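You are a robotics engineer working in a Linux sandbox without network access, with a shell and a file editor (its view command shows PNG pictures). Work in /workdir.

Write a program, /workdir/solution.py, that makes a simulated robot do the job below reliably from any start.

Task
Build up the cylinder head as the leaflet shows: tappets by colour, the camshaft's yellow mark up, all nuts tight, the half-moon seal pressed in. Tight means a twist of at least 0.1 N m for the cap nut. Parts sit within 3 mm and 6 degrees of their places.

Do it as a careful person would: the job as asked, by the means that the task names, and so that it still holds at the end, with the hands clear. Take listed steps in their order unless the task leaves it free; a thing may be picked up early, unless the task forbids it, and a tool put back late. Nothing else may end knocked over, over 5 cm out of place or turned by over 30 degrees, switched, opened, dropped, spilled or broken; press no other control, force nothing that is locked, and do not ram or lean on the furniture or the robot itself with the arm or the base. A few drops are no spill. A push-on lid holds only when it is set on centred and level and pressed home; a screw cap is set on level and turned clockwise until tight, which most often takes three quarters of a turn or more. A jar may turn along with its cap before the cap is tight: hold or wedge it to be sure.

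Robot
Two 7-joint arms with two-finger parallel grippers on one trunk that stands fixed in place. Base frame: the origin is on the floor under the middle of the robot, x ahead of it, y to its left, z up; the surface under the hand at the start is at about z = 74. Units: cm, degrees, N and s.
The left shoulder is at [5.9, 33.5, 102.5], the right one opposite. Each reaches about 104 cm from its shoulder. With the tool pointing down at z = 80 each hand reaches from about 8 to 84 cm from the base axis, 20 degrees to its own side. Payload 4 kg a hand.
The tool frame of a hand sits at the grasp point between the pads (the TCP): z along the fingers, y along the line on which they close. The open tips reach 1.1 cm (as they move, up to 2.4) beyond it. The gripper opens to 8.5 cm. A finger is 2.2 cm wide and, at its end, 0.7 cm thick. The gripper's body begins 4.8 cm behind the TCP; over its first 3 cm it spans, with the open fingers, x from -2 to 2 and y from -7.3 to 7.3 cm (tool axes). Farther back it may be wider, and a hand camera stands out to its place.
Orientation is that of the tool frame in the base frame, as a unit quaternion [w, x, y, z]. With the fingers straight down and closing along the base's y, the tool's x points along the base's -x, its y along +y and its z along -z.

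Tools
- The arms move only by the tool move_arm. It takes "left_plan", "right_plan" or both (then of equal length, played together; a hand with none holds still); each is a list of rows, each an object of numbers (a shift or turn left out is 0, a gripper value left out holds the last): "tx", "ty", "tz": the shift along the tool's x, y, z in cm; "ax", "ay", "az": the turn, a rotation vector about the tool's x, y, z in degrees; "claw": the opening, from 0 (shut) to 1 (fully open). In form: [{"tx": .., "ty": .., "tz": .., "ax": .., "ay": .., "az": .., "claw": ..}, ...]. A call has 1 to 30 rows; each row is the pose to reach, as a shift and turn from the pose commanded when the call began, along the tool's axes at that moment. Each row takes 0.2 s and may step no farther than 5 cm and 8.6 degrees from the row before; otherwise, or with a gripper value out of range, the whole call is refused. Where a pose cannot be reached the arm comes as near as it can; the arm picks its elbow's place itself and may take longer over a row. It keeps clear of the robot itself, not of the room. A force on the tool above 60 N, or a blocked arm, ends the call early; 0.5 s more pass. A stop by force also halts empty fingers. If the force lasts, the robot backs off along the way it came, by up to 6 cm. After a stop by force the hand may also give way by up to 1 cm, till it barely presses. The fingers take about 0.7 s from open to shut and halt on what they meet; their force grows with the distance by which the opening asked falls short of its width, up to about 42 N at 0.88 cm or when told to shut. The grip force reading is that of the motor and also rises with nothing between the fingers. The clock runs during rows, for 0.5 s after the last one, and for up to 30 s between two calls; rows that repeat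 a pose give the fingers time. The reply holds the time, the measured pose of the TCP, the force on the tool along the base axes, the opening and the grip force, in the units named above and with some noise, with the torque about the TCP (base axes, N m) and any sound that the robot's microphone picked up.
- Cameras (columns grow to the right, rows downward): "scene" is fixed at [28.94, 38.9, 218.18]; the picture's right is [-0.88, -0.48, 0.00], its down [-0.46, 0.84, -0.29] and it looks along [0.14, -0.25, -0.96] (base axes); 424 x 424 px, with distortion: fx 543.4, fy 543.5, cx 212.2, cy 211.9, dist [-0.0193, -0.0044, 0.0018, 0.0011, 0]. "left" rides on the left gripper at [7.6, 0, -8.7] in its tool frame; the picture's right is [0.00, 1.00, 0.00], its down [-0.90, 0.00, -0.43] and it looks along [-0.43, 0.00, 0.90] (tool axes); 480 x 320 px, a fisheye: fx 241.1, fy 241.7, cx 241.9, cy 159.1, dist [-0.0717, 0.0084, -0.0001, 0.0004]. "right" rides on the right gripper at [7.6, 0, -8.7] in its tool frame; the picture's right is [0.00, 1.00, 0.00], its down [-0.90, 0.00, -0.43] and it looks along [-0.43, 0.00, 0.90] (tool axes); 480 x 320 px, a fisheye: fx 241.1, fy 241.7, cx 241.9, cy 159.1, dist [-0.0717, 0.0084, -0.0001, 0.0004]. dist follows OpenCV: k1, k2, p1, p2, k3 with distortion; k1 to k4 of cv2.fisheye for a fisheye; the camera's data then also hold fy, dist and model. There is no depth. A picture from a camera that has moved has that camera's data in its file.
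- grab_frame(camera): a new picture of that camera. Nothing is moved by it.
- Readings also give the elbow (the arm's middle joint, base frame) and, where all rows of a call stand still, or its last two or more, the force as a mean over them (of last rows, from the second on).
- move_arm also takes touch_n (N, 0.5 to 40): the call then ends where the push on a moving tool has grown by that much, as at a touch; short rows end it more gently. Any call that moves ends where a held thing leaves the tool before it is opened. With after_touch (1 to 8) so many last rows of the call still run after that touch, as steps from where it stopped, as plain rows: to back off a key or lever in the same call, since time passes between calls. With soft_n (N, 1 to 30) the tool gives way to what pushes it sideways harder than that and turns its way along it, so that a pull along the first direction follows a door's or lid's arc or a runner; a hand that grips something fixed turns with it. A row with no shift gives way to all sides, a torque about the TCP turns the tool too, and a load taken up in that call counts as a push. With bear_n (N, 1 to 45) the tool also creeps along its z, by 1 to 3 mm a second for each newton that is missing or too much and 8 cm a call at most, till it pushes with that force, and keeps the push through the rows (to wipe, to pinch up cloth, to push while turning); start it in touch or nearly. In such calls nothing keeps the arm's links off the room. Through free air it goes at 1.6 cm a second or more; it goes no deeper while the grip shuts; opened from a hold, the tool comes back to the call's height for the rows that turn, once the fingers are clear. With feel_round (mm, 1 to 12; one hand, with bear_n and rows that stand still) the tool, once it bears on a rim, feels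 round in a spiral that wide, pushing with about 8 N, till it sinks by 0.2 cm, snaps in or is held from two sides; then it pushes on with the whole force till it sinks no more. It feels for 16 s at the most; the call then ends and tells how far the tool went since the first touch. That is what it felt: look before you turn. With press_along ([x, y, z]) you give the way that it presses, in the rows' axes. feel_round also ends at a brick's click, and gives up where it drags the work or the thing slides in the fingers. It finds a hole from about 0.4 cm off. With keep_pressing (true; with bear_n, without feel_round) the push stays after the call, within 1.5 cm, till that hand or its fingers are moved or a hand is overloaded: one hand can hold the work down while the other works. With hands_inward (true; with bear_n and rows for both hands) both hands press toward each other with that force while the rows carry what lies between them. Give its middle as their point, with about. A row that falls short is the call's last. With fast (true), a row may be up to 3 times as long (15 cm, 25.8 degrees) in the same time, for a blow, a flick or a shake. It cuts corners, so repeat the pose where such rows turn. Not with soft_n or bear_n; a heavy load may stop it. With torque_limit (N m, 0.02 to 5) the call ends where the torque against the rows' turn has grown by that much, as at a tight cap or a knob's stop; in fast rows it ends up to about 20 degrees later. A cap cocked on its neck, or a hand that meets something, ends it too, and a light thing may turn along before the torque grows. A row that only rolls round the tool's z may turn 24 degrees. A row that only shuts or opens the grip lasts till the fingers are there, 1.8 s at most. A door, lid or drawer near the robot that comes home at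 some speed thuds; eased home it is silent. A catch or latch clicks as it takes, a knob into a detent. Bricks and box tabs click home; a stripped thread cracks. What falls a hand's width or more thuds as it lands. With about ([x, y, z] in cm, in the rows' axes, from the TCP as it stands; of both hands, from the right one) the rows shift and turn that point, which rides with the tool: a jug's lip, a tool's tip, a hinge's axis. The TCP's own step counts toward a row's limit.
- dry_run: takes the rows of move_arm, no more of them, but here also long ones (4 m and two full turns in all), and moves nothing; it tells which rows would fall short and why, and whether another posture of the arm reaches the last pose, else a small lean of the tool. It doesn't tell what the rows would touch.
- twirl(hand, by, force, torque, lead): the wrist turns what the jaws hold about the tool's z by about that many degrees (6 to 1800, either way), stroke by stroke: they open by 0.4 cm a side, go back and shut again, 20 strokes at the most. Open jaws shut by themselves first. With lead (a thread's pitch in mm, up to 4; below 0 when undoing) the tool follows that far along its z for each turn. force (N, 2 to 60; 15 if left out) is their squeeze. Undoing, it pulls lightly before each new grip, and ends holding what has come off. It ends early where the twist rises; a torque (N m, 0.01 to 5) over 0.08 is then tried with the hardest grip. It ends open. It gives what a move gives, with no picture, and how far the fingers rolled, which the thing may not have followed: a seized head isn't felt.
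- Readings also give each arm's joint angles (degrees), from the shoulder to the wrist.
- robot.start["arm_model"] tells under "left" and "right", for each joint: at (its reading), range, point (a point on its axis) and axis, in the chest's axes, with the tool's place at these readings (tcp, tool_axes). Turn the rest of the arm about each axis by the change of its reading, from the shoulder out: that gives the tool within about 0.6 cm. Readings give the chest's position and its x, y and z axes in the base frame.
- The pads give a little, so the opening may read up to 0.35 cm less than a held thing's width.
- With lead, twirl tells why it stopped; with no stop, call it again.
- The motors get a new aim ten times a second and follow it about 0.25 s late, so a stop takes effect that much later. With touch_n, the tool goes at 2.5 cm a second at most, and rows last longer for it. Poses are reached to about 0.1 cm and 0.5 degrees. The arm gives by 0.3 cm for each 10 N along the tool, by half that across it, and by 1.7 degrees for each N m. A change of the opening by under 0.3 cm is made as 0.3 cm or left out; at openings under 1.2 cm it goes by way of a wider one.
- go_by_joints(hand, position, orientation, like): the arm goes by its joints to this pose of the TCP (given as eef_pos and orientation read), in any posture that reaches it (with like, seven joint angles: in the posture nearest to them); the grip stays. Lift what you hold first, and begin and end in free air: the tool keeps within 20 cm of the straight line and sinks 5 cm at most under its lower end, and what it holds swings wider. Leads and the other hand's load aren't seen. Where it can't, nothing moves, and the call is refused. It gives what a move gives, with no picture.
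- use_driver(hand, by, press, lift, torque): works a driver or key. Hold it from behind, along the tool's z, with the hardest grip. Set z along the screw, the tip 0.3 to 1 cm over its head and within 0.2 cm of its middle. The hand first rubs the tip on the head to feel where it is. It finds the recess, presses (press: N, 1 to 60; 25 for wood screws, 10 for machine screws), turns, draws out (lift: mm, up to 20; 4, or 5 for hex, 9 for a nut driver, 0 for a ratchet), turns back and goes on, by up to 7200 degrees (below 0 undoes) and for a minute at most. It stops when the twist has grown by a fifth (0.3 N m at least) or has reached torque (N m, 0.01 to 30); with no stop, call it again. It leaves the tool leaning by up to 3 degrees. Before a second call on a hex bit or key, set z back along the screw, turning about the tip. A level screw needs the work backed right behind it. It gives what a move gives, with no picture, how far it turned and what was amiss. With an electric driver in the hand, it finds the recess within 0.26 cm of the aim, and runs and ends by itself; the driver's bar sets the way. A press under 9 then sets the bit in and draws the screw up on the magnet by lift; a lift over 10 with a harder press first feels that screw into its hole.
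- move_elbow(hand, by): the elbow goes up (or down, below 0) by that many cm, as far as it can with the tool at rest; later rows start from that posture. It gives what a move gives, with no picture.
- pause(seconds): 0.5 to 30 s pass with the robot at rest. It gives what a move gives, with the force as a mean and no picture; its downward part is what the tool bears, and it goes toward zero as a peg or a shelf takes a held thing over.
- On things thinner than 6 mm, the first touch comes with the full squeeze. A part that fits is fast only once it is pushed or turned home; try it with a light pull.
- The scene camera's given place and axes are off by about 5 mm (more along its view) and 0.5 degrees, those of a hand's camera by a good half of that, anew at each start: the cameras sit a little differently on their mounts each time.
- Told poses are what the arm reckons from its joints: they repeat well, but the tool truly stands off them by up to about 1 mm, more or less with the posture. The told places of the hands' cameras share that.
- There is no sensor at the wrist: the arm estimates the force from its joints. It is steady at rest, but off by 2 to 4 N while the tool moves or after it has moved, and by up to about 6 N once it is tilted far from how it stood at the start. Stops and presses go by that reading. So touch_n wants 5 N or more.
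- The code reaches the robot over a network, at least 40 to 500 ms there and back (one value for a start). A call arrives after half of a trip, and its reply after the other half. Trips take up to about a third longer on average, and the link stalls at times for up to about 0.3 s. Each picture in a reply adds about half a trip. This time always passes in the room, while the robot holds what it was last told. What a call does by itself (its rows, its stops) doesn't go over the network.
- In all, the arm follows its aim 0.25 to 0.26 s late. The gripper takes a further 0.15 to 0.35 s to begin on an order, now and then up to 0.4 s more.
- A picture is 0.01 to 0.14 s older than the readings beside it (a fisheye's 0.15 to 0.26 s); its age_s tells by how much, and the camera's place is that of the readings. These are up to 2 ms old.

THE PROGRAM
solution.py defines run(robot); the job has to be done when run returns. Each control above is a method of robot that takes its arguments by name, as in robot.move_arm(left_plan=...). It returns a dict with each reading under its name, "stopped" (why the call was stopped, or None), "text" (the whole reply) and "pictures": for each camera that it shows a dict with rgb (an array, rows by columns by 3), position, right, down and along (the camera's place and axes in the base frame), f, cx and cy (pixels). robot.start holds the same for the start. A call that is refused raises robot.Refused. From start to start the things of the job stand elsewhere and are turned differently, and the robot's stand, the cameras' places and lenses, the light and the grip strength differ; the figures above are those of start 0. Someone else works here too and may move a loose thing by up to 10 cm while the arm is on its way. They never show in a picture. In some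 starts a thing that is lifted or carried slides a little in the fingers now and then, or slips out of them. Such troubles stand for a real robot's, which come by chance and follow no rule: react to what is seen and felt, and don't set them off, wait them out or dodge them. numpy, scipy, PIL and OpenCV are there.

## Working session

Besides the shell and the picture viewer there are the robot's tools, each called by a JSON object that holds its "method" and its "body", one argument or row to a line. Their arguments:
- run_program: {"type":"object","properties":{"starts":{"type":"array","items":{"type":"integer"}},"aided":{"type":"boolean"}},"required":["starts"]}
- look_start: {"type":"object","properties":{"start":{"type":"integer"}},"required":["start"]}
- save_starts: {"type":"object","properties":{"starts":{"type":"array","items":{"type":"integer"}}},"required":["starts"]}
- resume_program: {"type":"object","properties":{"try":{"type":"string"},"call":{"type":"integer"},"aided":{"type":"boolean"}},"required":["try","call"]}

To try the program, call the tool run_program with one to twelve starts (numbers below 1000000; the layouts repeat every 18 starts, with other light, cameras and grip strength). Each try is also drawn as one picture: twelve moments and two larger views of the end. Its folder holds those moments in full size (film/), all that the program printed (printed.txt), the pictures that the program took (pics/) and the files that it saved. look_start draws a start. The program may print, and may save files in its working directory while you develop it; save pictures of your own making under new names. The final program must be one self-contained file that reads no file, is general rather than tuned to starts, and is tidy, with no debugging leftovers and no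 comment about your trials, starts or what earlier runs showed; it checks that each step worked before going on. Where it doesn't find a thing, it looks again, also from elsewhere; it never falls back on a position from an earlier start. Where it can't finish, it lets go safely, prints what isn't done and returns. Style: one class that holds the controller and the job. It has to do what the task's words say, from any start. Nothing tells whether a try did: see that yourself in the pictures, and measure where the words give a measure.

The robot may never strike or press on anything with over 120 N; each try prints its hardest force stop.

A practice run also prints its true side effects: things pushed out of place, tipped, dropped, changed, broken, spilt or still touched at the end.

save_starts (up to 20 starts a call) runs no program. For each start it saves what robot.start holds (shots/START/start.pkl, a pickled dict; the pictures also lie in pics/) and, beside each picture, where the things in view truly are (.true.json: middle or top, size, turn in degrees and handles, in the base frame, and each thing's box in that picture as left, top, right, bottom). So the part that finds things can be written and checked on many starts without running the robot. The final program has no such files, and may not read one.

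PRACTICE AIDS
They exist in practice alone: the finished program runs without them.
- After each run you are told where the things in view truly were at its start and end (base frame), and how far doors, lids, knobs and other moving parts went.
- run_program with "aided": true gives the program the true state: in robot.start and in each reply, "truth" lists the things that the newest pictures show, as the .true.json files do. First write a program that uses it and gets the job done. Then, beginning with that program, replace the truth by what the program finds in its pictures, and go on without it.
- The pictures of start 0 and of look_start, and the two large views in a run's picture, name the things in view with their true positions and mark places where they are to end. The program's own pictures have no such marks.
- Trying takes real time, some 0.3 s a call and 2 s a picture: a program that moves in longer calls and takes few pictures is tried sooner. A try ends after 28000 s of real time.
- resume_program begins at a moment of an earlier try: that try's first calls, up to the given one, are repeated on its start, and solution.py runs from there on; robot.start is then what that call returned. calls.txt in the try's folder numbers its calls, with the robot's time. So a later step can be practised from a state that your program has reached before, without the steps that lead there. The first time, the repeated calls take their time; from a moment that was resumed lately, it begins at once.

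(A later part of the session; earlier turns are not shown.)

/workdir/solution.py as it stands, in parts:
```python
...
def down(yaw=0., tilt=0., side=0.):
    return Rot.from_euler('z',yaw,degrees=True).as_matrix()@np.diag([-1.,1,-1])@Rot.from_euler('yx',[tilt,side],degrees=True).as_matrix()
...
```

View /workdir/v/a.png

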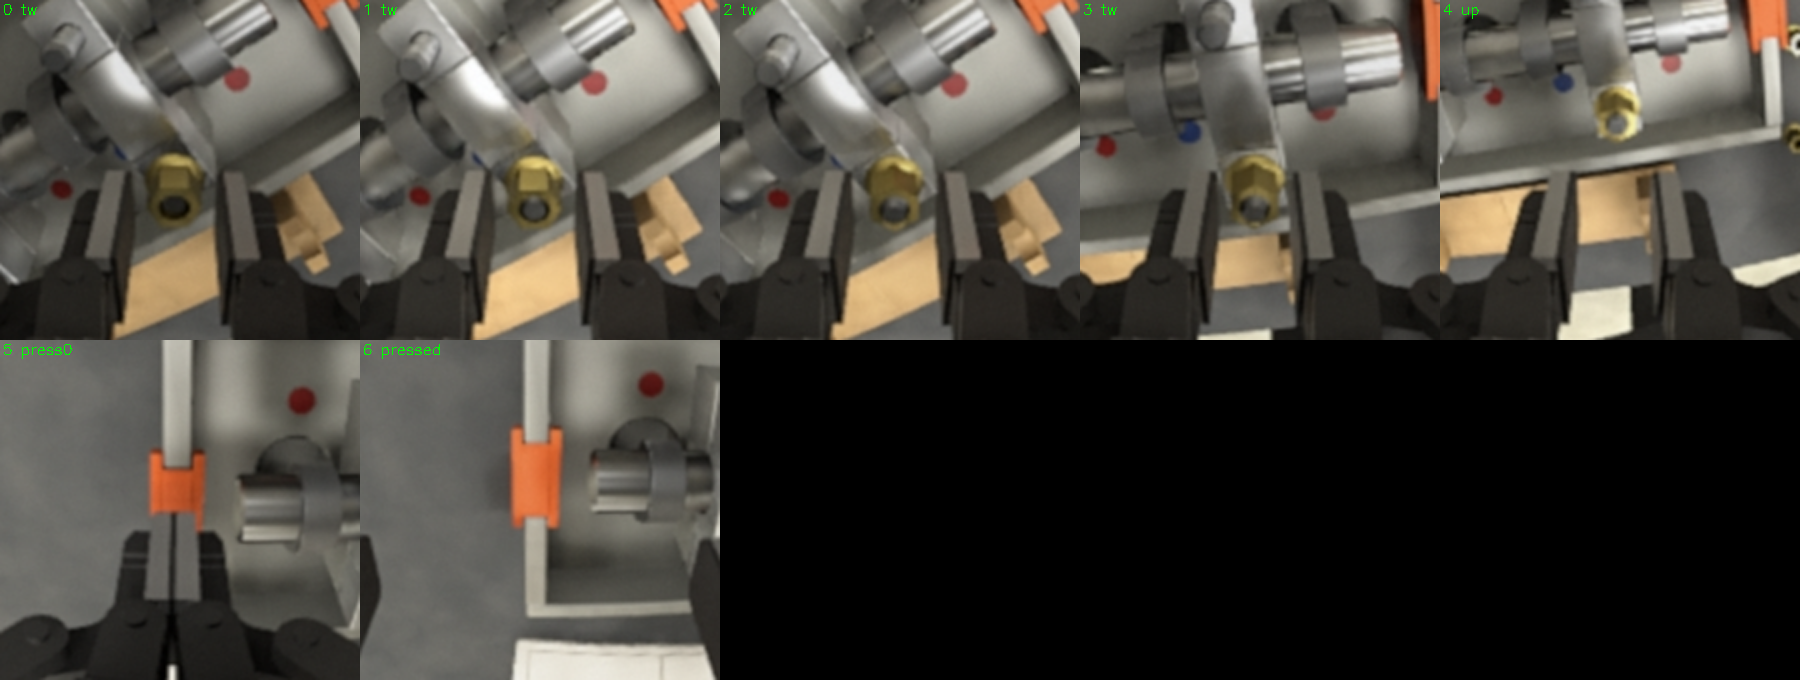

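```bash
cd /workdir
cat > p1_geom.py <<'E'
"""Builds up a cylinder head: tappets, camshaft, bearing caps, cap nuts and half-moon seal.

Units are cm, degrees and N. The head's frame has u along the camshaft toward its flange, v across
it away from the robot and z up from the floor. A tool's heading is the direction of its x axis,
the side on which its camera sits.
"""
from itertools import combinations, product
from types import SimpleNamespace as Record

import cv2
import numpy as np
from scipy.ndimage import gaussian_filter1d
from scipy.optimize import least_squares
from scipy.spatial.transform import Rotation

UP = np.array([0., 0., 1.])
HANDS = ("left", "right")
SIDE = {"left": 1., "right": -1.}

# The robot.
FULL_OPENING = 8.5
WRIST_TO_TCP = 30.95
ARM_REACH = (30., 72.3)
CAMERA_IN_TOOL = np.array([7.6, 0., -8.6])
CAMERA_TILT = 25.5
TRAVEL_Z = 95.

# The head.
TABLE_Z, FLOOR_Z, BORE_Z, RIM_Z, STUD_Z = 74., 81.8, 80.1, 84.2, 87.85
HEAD_HALF = (16., 6.4)
SADDLES = (-8.8, 0., 8.8)
BORES = [(u + du, colour) for u in SADDLES for du, colour in ((-2.6, "red"), (2.6, "blue"))]
DOT_V, DOT_RADIUS = -2.8, .5
STUD_V = 2.45
NOTCH_U = -15.6


# ---------------------------------------------------------------- geometry

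def wrap(angle, period=360.):
    return (angle + period / 2) % period - period / 2


def unit(angle):
    return np.array([np.cos(np.radians(angle)), np.sin(np.radians(angle)), 0.])


def bearing(vector):
    return float(np.degrees(np.arctan2(vector[1], vector[0])))


def turn(vector):
    return Rotation.from_rotvec(vector, degrees=True).as_matrix()


def turn_of(matrix):
    return Rotation.from_matrix(matrix).as_rotvec(degrees=True)


def at_height(point, z):
    return np.array([point[0], point[1], z], float)


def flat_distance(a, b):
    return float(np.hypot(a[0] - b[0], a[1] - b[1]))


def tool_axes(heading, tilt=0., lean=0.):
    """A tool that points down. Tilt swings the fingers toward the heading, lean across it."""
    return turn(UP * heading) @ np.diag([1., -1., -1.]) @ turn([0, tilt, 0]) @ turn([lean, 0, 0])


def heading_and_swing(axes):
    """Splits a tool's axes into its heading and the turn that swings it off the vertical."""
    normal = np.cross(-UP, axes[:, 2])
    size = np.linalg.norm(normal)
    swing = normal / max(size, 1e-9) * np.degrees(np.arctan2(size, -axes[2, 2]))
    return bearing(turn(-swing) @ axes[:, 0]), swing


def tip_reach(opening):
    """How far the finger tips stand beyond the TCP."""
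    return float(np.sqrt(5.71 ** 2 - (opening / 2 - .55) ** 2) - 3.26)


def on_head(head, u, v, z):
    return head.origin + u * unit(head.yaw + 90) + v * unit(head.yaw) + z * UP


def head_coordinates(head, point):
    offset = np.asarray(point) - head.origin
    return offset @ unit(head.yaw + 90), offset @ unit(head.yaw)


# ---------------------------------------------------------------- cameras

def make_view(picture, mount=np.zeros(6), balance=np.ones(3)):
    """A fisheye picture with its colours balanced and its told pose corrected by `mount`."""
    left, _, right = np.linalg.svd(np.array([picture[k] for k in ("right", "down", "along")], float).T)
    told = Record(place=np.array(picture["position"], float), axes=left @ right)
    view = Record(told=told, rgb=picture["rgb"].astype(np.float32) * balance.astype(np.float32),
                  focal=np.array([picture["f"], picture["fy"]]), middle=np.array([picture["cx"], picture["cy"]]),
                  dist=np.array(picture["dist"], float))
    return remounted(view, mount)


def remounted(view, mount):
    told = view.told
    return Record(**{**vars(view), "place": told.place + told.axes @ mount[:3], "axes": told.axes @ turn(mount[3:])})


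def distortion(view, angle):
    return 1 + angle ** 2 * np.polyval(view.dist[::-1], angle ** 2)


def project(view, points):
    local = (np.asarray(points, float) - view.place) @ view.axes
    off_axis = np.hypot(local[..., 0], local[..., 1]) + 1e-12
    angle = np.arctan2(off_axis, local[..., 2])
    return local[..., :2] * (angle * distortion(view, angle) / off_axis)[..., None] * view.focal + view.middle


def rays(view, pixels):
    plane = (np.asarray(pixels, float) - view.middle) / view.focal
    bent = np.hypot(plane[..., 0], plane[..., 1]) + 1e-12
    angle = bent
    for _ in range(10):
        angle = bent / distortion(view, angle)
    return np.concatenate([plane * (np.sin(angle) / bent)[..., None], np.cos(angle)[..., None]], -1) @ view.axes.T


def slide_to_height(view, point, z):
    """The point at height z that the camera sees in line with this one."""
    ray = np.asarray(point) - view.place
    return view.place + ray * ((z - view.place[2]) / ray[..., 2])[..., None]


def sample(view, points):
    pixels = project(view, points).astype(np.float32)
    return cv2.remap(view.rgb, pixels[..., 0], pixels[..., 1], cv2.INTER_CUBIC)


def in_picture(view, points, margin=4):
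    """Whether points fall on the usable part of the picture, clear of the gripper's body."""
    pixels = project(view, points)
    x, y = np.abs(pixels[..., 0] - view.middle[0]), pixels[..., 1]
    body = (y > 296) | ((y > 240) & (x > 62) & (x < 205))
    return (y > margin) & (np.hypot(x, y - view.middle[1]) < 236 - margin) & ~body


def crossing(sights):
    """The point nearest to the lines of sight, each given as (camera place, point seen)."""
    normal, total = np.zeros((3, 3)), np.zeros(3)
    for place, point in sights:
        ray = (point - place) / np.linalg.norm(point - place)
        across = np.eye(3) - np.outer(ray, ray)
        normal += across
        total += across @ place
    return np.linalg.lstsq(normal, total, rcond=None)[0]


def plan_view(view, centre, half, scale):
    """The picture as seen from straight above, true to scale on the level plane through `centre`."""
    steps = np.arange(-half, half, 1 / scale)
    x, y = np.meshgrid(steps, steps)
    points = np.stack([x, y, 0 * x], -1) + centre
    return Record(rgb=sample(view, points), points=points, valid=in_picture(view, points), scale=scale)

E
cat > p2_vision.py <<'E'

# ---------------------------------------------------------------- colours and shapes

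# Hue range, least saturation and greatest saturation of each colour.
COLOURS = {"red": (-20, 8, .45, 1), "blue": (205, 245, .35, 1), "orange": (8, 24, .58, 1),
           "wood": (22, 40, .3, .72), "brass": (41, 64, .27, 1), "yellow": (36, 60, .72, 1)}


def colour_mask(rgb, colour):
    low, high, weakest, strongest = COLOURS[colour]
    hue, saturation, value = cv2.split(cv2.cvtColor(np.clip(rgb, 1, None), cv2.COLOR_RGB2HSV))
    return ((hue - low) % 360 < high - low) & (saturation >= weakest) & (saturation <= strongest) & (value > 40)


def strength(rgb, colour):
    """A linear measure that is high on the colour and about zero on grey."""
    weights = {"red": (1, -.5, -.5), "orange": (1, -.3, -.7), "blue": (-.6, -.4, 1), "brass": (.5, .5, -1),
               "yellow": (.5, .5, -1), "dark": (-1 / 3,) * 3, "light": (1 / 3,) * 3}[colour]
    return rgb @ np.array(weights, np.float32)


def blobs(plan, mask, least, most):
    """The patches of a mask with an area in this range: middle, length, width and direction of each."""
    count, labels, stats, _ = cv2.connectedComponentsWithStats((mask & plan.valid).astype(np.uint8))
    found = []
    for label in range(1, count):
        area = stats[label, cv2.CC_STAT_AREA] / plan.scale ** 2
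        if least <= area <= most:
            points = plan.points[labels == label]
            spread, directions = np.linalg.eigh(np.cov(points[:, :2].T))
            width, length = np.sqrt(12 * np.abs(spread))
            found.append(Record(point=points.mean(0), area=area, length=length, width=width,
                                yaw=bearing(directions[:, 1]), points=points))
    return found


def steepest_falls(profiles):
    """Where each row falls fastest, as a fractional index, and by how much per sample."""
    fall = -gaussian_filter1d(profiles, 1., axis=1, order=1, mode="nearest")
    peak = fall[:, 1:-1].argmax(1) + 1
    before, at, after = (fall[np.arange(len(fall)), peak + k] for k in (-1, 0, 1))
    return peak + np.clip((after - before) / (2 * np.maximum(2 * at - before - after, 1e-6)), -1, 1), at


def fit_circle(view, centre, radius, colour):
    """Fits a level disc of this colour near `centre`; `support` is the share of its rim that agrees."""
    centre = np.array(centre, float)
    spokes = np.array([unit(a) for a in np.arange(0, 360, 7.5)])
    model = np.c_[spokes[:, :2], np.ones(len(spokes))]
    pixel = np.linalg.norm(centre - view.place) / view.focal[0]
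    for reach in (.75, .55, .4, .4):
        radii = radius * np.linspace(1 - reach, 1 + reach, 21)
        profiles = strength(sample(view, centre + spokes[:, None] * radii[:, None]), colour)
        index, fall = steepest_falls(profiles)
        edge = np.interp(index, np.arange(len(radii)), radii)
        strong = fall > max(.3 * np.percentile(fall, 75), .3)
        weights = strong + 1e-6
        for tolerance in (2, 1, .6, .4, .4):
            fit = np.linalg.lstsq(model * weights[:, None], edge * weights, rcond=None)[0]
            error = edge - model @ fit
            weights = strong / (1 + (error / (tolerance * pixel)) ** 2) + 1e-6
        centre[:2] += np.clip(fit[:2], -radius, radius)
    return Record(point=centre, radius=fit[2], support=float(np.mean(strong & (np.abs(error) < .6 * pixel))),
                  contrast=float(np.median(profiles[:, :4].mean(1) - profiles[:, -4:].mean(1))))


# ---------------------------------------------------------------- the head

def find_head(views):
    """The head's rough pose from the row of red and blue dots on its floor, or None."""
    dots = []
    for view in views:
        plan = plan_view(view, np.array([55., 0., FLOOR_Z]), 42, 8)
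        for colour in ("red", "blue"):
            dots += [(colour, b.point) for b in blobs(plan, colour_mask(plan.rgb, colour), .2, 1.6)]
    if len(dots) < 4:
        return None
    points = np.array([point for _, point in dots])
    alike = np.array([[colour == wanted for colour, _ in dots] for _, wanted in BORES])
    best, best_score = None, 0
    for a, b in product(range(len(dots)), repeat=2):
        span, yaw = flat_distance(points[a], points[b]), wrap(bearing(points[b] - points[a]) - 90)
        if span < 8 or abs(yaw) > 60:
            continue
        for i, j in combinations(range(len(BORES)), 2):
            if alike[i, a] and alike[j, b] and abs(BORES[j][0] - BORES[i][0] - span) < .7:
                middle = at_height((points[a] + points[b]) / 2, 0)
                head = Record(origin=middle - (BORES[i][0] + BORES[j][0]) / 2 * unit(yaw + 90) - DOT_V * unit(yaw), yaw=yaw)
                gaps = np.linalg.norm(dot_places(head)[:, None] - points, axis=2)
                match = np.where(alike, np.clip(1.3 - gaps, 0, .8), 0)
                score = match.max(1).sum() + .1 * match.sum()
                if score > best_score and (match.max(1) > .4).sum() >= 5:
                    best, best_score = head, score
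    return best


def dot_places(head):
    return np.array([on_head(head, u, DOT_V, FLOOR_Z) for u, _ in BORES])


def see_dots(view, head):
    """The floor dots that a view shows whole, as (number, pixel)."""
    seen = []
    for number, place in enumerate(dot_places(head)):
        if not in_picture(view, place, 12):
            continue
        colour = BORES[number][1]
        plan = plan_view(view, place, 1.8, 16)
        for blob in blobs(plan, colour_mask(plan.rgb, colour), .45, 1.4):
            dot = fit_circle(view, blob.point, DOT_RADIUS, colour)
            if dot.support > .85 and abs(dot.radius - DOT_RADIUS) < .05 and flat_distance(dot.point, place) < 1.2:
                seen.append((number, project(view, dot.point)))
    return seen


def fit_mount(sightings, head):
    """The camera's error of mounting and the head's pose that best explain the dots in several views."""
    def errors(x):
        places = dot_places(Record(origin=at_height(x[6:8], 0), yaw=x[8]))
        misses = [project(remounted(view, x[:6]), places[[n for n, _ in dots]]) - [pixel for _, pixel in dots]
                  for view, dots in sightings if dots]
        return np.r_[np.concatenate(misses).ravel(), x[:3] * 1., x[3:6] * 1.]

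    fit = least_squares(errors, np.r_[np.zeros(6), head.origin[:2], head.yaw], loss="soft_l1", f_scale=.4)
    return fit.x[:6], Record(origin=at_height(fit.x[6:8], 0), yaw=fit.x[8]), float(np.sqrt(np.mean(fit.fun[:-6] ** 2)))


def colour_balance(picture):
    """Gains that make the grey bench and metal, which fill most of a picture, come out neutral."""
    rgb = picture["rgb"][20:230, 100:380].reshape(-1, 3).astype(float) + 1
    light = rgb.mean(1)
    dim = rgb[(light > 25) & (light <= max(np.percentile(light, 60), 40))]
    return 1 / np.median(dim / dim.mean(1, keepdims=True), axis=0)

E
cat > p3_robot.py <<'E'

class Trouble(Exception):
    """A step could not be done."""


class HeadBuilder:
    """Controls both arms and builds up the cylinder head."""

    def __init__(self, robot):
        self.robot = robot
        self.reading = robot.start
        chest = np.array(robot.start["chest position"], float)
        self.shoulder = {hand: chest + robot.start["arm_model"][hand]["point"][1] for hand in HANDS}
        self.mount = {hand: np.zeros(6) for hand in HANDS}
        self.balance = {hand: colour_balance(robot.start["pictures"][hand]) for hand in HANDS}
        self.head = None
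        self.head_for = {}
        self.parked = set()

    # ------------------------------------------------------------ arms

    def pose(self, hand):
        w, x, y, z = self.reading[hand + "_orientation"]
        return np.array(self.reading[hand + "_eef_pos"], float), Rotation.from_quat([x, y, z, w]).as_matrix()

    def opening(self, hand):
        return self.reading[hand + "_opening"]

    def wrist_roll(self, hand, point, axes):
        """The roll that the wrist needs for a pose: 0 with the camera outward, 180 at the joint's limit."""
        outward = point - WRIST_TO_TCP * axes[:, 2] - self.shoulder[hand]
        return wrap(heading_and_swing(axes)[0] - bearing(outward))

    def present_roll(self, hand):
        joint = -SIDE[hand] * self.reading[hand + "_joint angles"][6]
        return joint + wrap(self.wrist_roll(hand, *self.pose(hand)) - joint)

    def reachable(self, hand, point, axes, spare=0.):
        """Whether the arm can take a pose with its elbow up and every joint within its range."""
        arm = point - WRIST_TO_TCP * axes[:, 2] - self.shoulder[hand]
        length = np.linalg.norm(arm)
        if not ARM_REACH[0] + spare < length < ARM_REACH[1] - spare:
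            return False
        bend = np.degrees(np.arccos((31.4 ** 2 + length ** 2 - 42.1 ** 2) / (2 * 31.4 * length)))
        slope = np.radians(np.degrees(np.arcsin(arm[2] / length)) - bend)
        forearm = np.cos(slope) * unit(bearing(arm)) + np.sin(slope) * UP
        wrist_bend = np.degrees(np.arccos(forearm @ axes[:, 2]))
        return wrist_bend < 110 and abs(self.wrist_roll(hand, point, axes)) < 165

    def outward(self, hand, point):
        return bearing(point - self.shoulder[hand])

    def play(self, hand, poses, opening=None, **options):
        """Runs through poses given in the base frame, in as few calls as may be. Tells if it was stopped."""
        while poses:
            start, axes = self.pose(hand)
            rows = []
            for point, target in poses[:30]:
                swing = turn_of(axes.T @ target)
                if rows and np.linalg.norm(swing) > 160:
                    break
                row = dict(zip(("tx", "ty", "tz", "ax", "ay", "az"), np.r_[axes.T @ (point - start), swing].tolist()))
                if opening is not None:
                    row["claw"] = min(opening / FULL_OPENING, 1.)
                rows.append(row)
            self.reading = self.robot.move_arm(**{hand + "_plan": rows}, **options)
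            if self.reading["stopped"]:
                return True
            poses = poses[len(rows):]
            if poses:
                poses = self.line(self.pose(hand), poses[0], 4.5, 8)[:-1] + poses
        return False

    @staticmethod
    def line(start, end, step, turn_step=8., spin=None):
        """Poses along a straight line; `spin` is the change of heading, where it isn't the shortest."""
        (heading, swing), (last_heading, last_swing) = heading_and_swing(start[1]), heading_and_swing(end[1])
        spin = wrap(last_heading - heading) if spin is None else spin
        angle = np.hypot(spin, np.linalg.norm(last_swing - swing)) * 1.1
        count = int(np.ceil(max(np.linalg.norm(end[0] - start[0]) / step, angle / turn_step, 1e-6)))
        return [(start[0] + (end[0] - start[0]) * k, turn(swing + (last_swing - swing) * k) @ tool_axes(heading + spin * k))
                for k in np.arange(1, count + 1) / count]

    def move(self, hand, point, axes=None, step=3., **options):
        start = self.pose(hand)
        return self.play(hand, self.line(start, (point, start[1] if axes is None else axes), step), **options)

    def set_jaws(self, hand, opening):
        self.play(hand, [self.pose(hand)], opening)

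    def route(self, hand, point, axes, height, step, turn_step):
        """Up to `height`, across with the wrist turning the way that its joint allows, and down."""
        start = self.pose(hand)
        above_start, above_end = (at_height(start[0], max(height, start[0][2])), start[1]), (at_height(point, max(height, point[2])), axes)
        swept = wrap(self.outward(hand, point) - self.outward(hand, start[0]))
        wanted = self.wrist_roll(hand, point, axes) - self.present_roll(hand) + swept
        spin = wanted + wrap(heading_and_swing(axes)[0] - heading_and_swing(start[1])[0] - wanted)
        poses = self.line(above_start, above_end, step, turn_step, spin)
        if above_start[0][2] > start[0][2] + .3:
            poses = self.line(start, above_start, 4.) + [above_start] + poses
        if above_end[0][2] > point[2] + .3:
            poses += [above_end] + self.line(above_end, (point, axes), 4.)
        return poses

    def travel(self, hand, point, axes, opening=None):
        other = HANDS[hand == "left"]
        self.park(other)
        self.parked.discard(hand)
        self.play(hand, self.route(hand, point, axes, TRAVEL_Z, 8., 16.), opening, fast=True)

    def park(self, hand):
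        if hand not in self.parked:
            point = np.array([32., 52 * SIDE[hand], 104.])
            self.play(hand, self.route(hand, point, tool_axes(-50 * SIDE[hand]), TRAVEL_Z, 8., 16.), fast=True)
            self.parked.add(hand)

    # ------------------------------------------------------------ looking

    def look(self, hand):
        picture = self.robot.grab_frame(camera=hand)["pictures"][hand]
        return make_view(picture, self.mount[hand], self.balance[hand])

    def camera_pose(self, hand, spot, height, roll=0., tilt=CAMERA_TILT):
        """A tool pose with the camera over a spot, drawn toward the shoulder till it can be reached."""
        outward = self.outward(hand, spot)
        axes = tool_axes(outward + roll, tilt)
        point = at_height(spot, height) - axes @ CAMERA_IN_TOOL
        inward = -1. if flat_distance(spot, self.shoulder[hand]) > 50 else 1.
        for _ in range(40):
            if self.reachable(hand, point, axes, .5):
                break
            point = point + inward * unit(outward)
        return point, axes

    def look_from(self, hand, spot, height, roll=0., tilt=CAMERA_TILT):
        self.travel(hand, *self.camera_pose(hand, spot, height, roll, tilt), FULL_OPENING)
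        return self.look(hand)

    def locate_head(self):
        views = [make_view(self.robot.start["pictures"][hand], balance=self.balance[hand]) for hand in HANDS]
        for hand, x, y in (("right", 55, -5), ("right", 50, -14), ("left", 55, 12), ("left", 66, 0), ("left", 42, 0)):
            self.head = find_head(views)
            if self.head:
                return
            views.append(self.look_from(hand, np.array([x, y, 0.]), 116, -90 * -SIDE[hand] * -1))
        raise Trouble("the head was not found")

    def calibrate(self, hand):
        """Learns how the hand's camera sits, and where this arm finds the head, from views of the dots."""
        side, sightings = SIDE[hand], []
        stations = [(5, -3, 105, -130, 0), (4, -2, 104, -60, 0), (0, -2, 108, -20, 25), (2, 0, 104, 30, 0), (9, -2, 104, 110, 0),
                    (0, -3, 110, 70, 15), (-3, -3, 110, -90, 15), (5, -3, 112, 0, 15)]
        for count, (u, v, height, roll, tilt) in enumerate(stations, 1):
            view = self.look_from(hand, on_head(self.head, u * side, v, 0), height, roll * side, tilt)
            sightings.append((view, see_dots(view, self.head)))
            if count >= 5 and sum(len(dots) >= 2 for _, dots in sightings) >= 5:
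                mount, head, error = fit_mount(sightings, self.head)
                if error < .8:
                    self.mount[hand], self.head_for[hand], self.head = mount, head, head
                    return [remounted(view, mount) for view, _ in sightings]
        raise Trouble(f"the {hand} camera could not be calibrated")

    def survey(self, hand):
        side = SIDE[hand]
        return [self.look_from(hand, on_head(self.head, u * side, v, 0), 116, roll * side)
                for u, v, roll in ((8, -13, 20), (4, 12, 20), (23, 8, 10), (40, 16, 0), (44, -4, 0), (25, -10, 0))]
E
sed -i 's/116, -90 \* -SIDE\[hand\] \* -1)/116, -90 * SIDE[hand])/' p3_robot.py
cat > dev.py <<'E'


# ======== dev only
import pickle, time, os, functools
class Proxy:
    def __init__(s, robot, tape=None, upto=None):
        s.r = robot; s.log = []; s.tape = tape; s.upto = upto; s.t0 = time.time()
        s.start = tape[0] if tape else robot.start
        s.log.append(dict(s.start)); s.Refused = getattr(robot, 'Refused', RuntimeError)
    def __getattr__(s, name):
        def call(**kw):
            n = len(s.log)
            if s.tape and n <= s.upto:
                if n >= len(s.tape): raise EOFError('tape end')
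                nm, k, out = s.tape[n]
                if nm != name: raise EOFError('tape diverged at %d: %s vs %s' % (n, nm, name))
            else:
                out = getattr(s.r, name)(**kw)
                out = {k: ({c: dict(p) for c, p in v.items()} if k == 'pictures' else v) for k, v in out.items()}
            s.log.append((name, kw, out))
            if out.get('stopped') or out.get('heard'):
                st = out.get('stopped') or ''
                if 'as much as was asked' not in st or out.get('heard'): print('   !! call', n, name, st[:150], '| heard', out.get('heard'))
            extra = [l for l in out.get('text', '').split('\n') if l and not l.startswith(('left', 'right', 'chest', 't:', 'stopped', 'heard'))]
            if extra and name != 'grab_frame': print('   .. call', n, name, [e[:170] for e in extra])
            return out
        return call
    def dump(s):
        pickle.dump(s.log, open('tape.pkl', 'wb'))
def fmt(x):
    if isinstance(x, np.ndarray): return np.round(x, 2).tolist() if x.size <= 6 else 'arr'
    if isinstance(x, (float, np.floating)): return round(float(x), 2)
    if isinstance(x, Record): return '{' + ' '.join('%s=%s' % (k, fmt(v)) for k, v in vars(x).items() if k not in ('rgb', 'told', 'points', 'view', 'axes', 'focal', 'middle', 'dist', 'sights')) + '}'
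    if isinstance(x, (list, tuple)): return '[' + ', '.join(str(fmt(v)) for v in x) + ']' if len(x) <= 6 else 'list%d' % len(x)
    return x
PX = None
def traced(f, name, skip):
    @functools.wraps(f)
    def g(*a, **k):
        n = len(PX.log)
        try: r = f(*a, **k)
        except Exception as e:
            print('[%d-%d] %s %s RAISED %r' % (n, len(PX.log) - 1, name, fmt(a[skip:]), e)); raise
        print(('[%d-%d] %s %s -> %s' % (n, len(PX.log) - 1, name, fmt(a[skip:]), fmt(r)))[:330]); return r
    return g
def trace(methods, funcs=''):
    for m in methods.split(): setattr(HeadBuilder, m, traced(getattr(HeadBuilder, m), m, 1))
    for m in funcs.split(): globals()[m] = traced(globals()[m], m, 9)
E
cat > e5.py <<'E'
def run(robot):
    global PX
    PX = Proxy(robot); trace('locate_head', 'fit_mount')
    j = HeadBuilder(PX)
    old = j.travel
    def tr(hand, p, R, o=None):
        old(hand, p, R, o); q, Q = j.pose(hand)
        print(len(PX.log), hand, j.reading['t'], 'miss', fmt(np.linalg.norm(p - q)), fmt(np.linalg.norm(turn_of(R.T @ Q))), 'roll', fmt(j.wrist_roll(hand, p, R)), j.reading[hand + '_joint angles'])
    j.travel = tr
    try:
        j.locate_head()
        for h in ('right', 'left'):
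            j.calibrate(h); j.survey(h)
    finally:
        PX.dump(); print(time.time() - PX.t0)
E
cat p1_geom.py p2_vision.py p3_robot.py dev.py e5.py > solution.py
cat > t1.py <<'E'
exec(open('solution.py').read())
for s in range(18):
    d=pickle.load(open(f'shots/{s}/start.pkl','rb'))
    vs=[make_view(d['pictures'][h],balance=colour_balance(d['pictures'][h])) for h in HANDS]
    t=time.time();print(s,fmt(find_head(vs)),fmt(colour_balance(d['pictures']['left'])),fmt(time.time()-t))
E
python3 t1.py
```

```text
0 {origin=[55.49, -4.85, 0.0] yaw=-14.96} [0.97, 0.99, 1.05] 0.25
1 {origin=[51.52, 0.25, 0.0] yaw=8.45} [0.95, 0.99, 1.07] 0.19
2 {origin=[61.82, -4.09, 0.0] yaw=-7.65} [1.02, 1.0, 0.98] 0.19
3 {origin=[56.83, 0.55, 0.0] yaw=-2.86} [1.03, 1.0, 0.97] 0.19
4 {origin=[53.41, -2.63, 0.0] yaw=5.74} [1.0, 0.99, 1.0] 0.2
5 {origin=[55.05, -3.69, 0.0] yaw=-11.86} [1.01, 1.0, 0.99] 0.19
6 {origin=[52.05, -8.22, 0.0] yaw=4.76} [1.01, 0.99, 0.99] 0.19
7 {origin=[47.63, 9.39, 0.0] yaw=3.0} [0.99, 1.0, 1.01] 0.19
8 {origin=[56.35, 13.8, 0.0] yaw=11.75} [0.97, 1.0, 1.03] 0.18
9 {origin=[55.76, -13.98, 0.0] yaw=-10.17} [1.0, 0.97, 1.03] 0.19
10 {origin=[63.67, 2.64, 0.0] yaw=-10.1} [0.97, 0.99, 1.04] 0.2
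11 {origin=[60.45, -18.14, 0.0] yaw=-8.21} [0.98, 1.0, 1.02] 0.23
12 {origin=[47.5, 2.05, 0.0] yaw=-3.74} [1.0, 1.02, 0.99] 0.2
13 {origin=[54.95, -6.74, 0.0] yaw=-4.68} [0.97, 1.0, 1.03] 0.2
14 {origin=[56.34, -10.58, 0.0] yaw=12.48} [0.98, 0.98, 1.04] 0.21
15 {origin=[53.09, 12.46, 0.0] yaw=12.22} [0.99, 0.99, 1.01] 0.21
16 {origin=[54.31, -3.32, 0.0] yaw=-3.28} [0.99, 0.99, 1.01] 0.21
17 {origin=[63.16, -0.16, 0.0] yaw=-10.59} [1.02, 0.99, 0.99] 0.2
```

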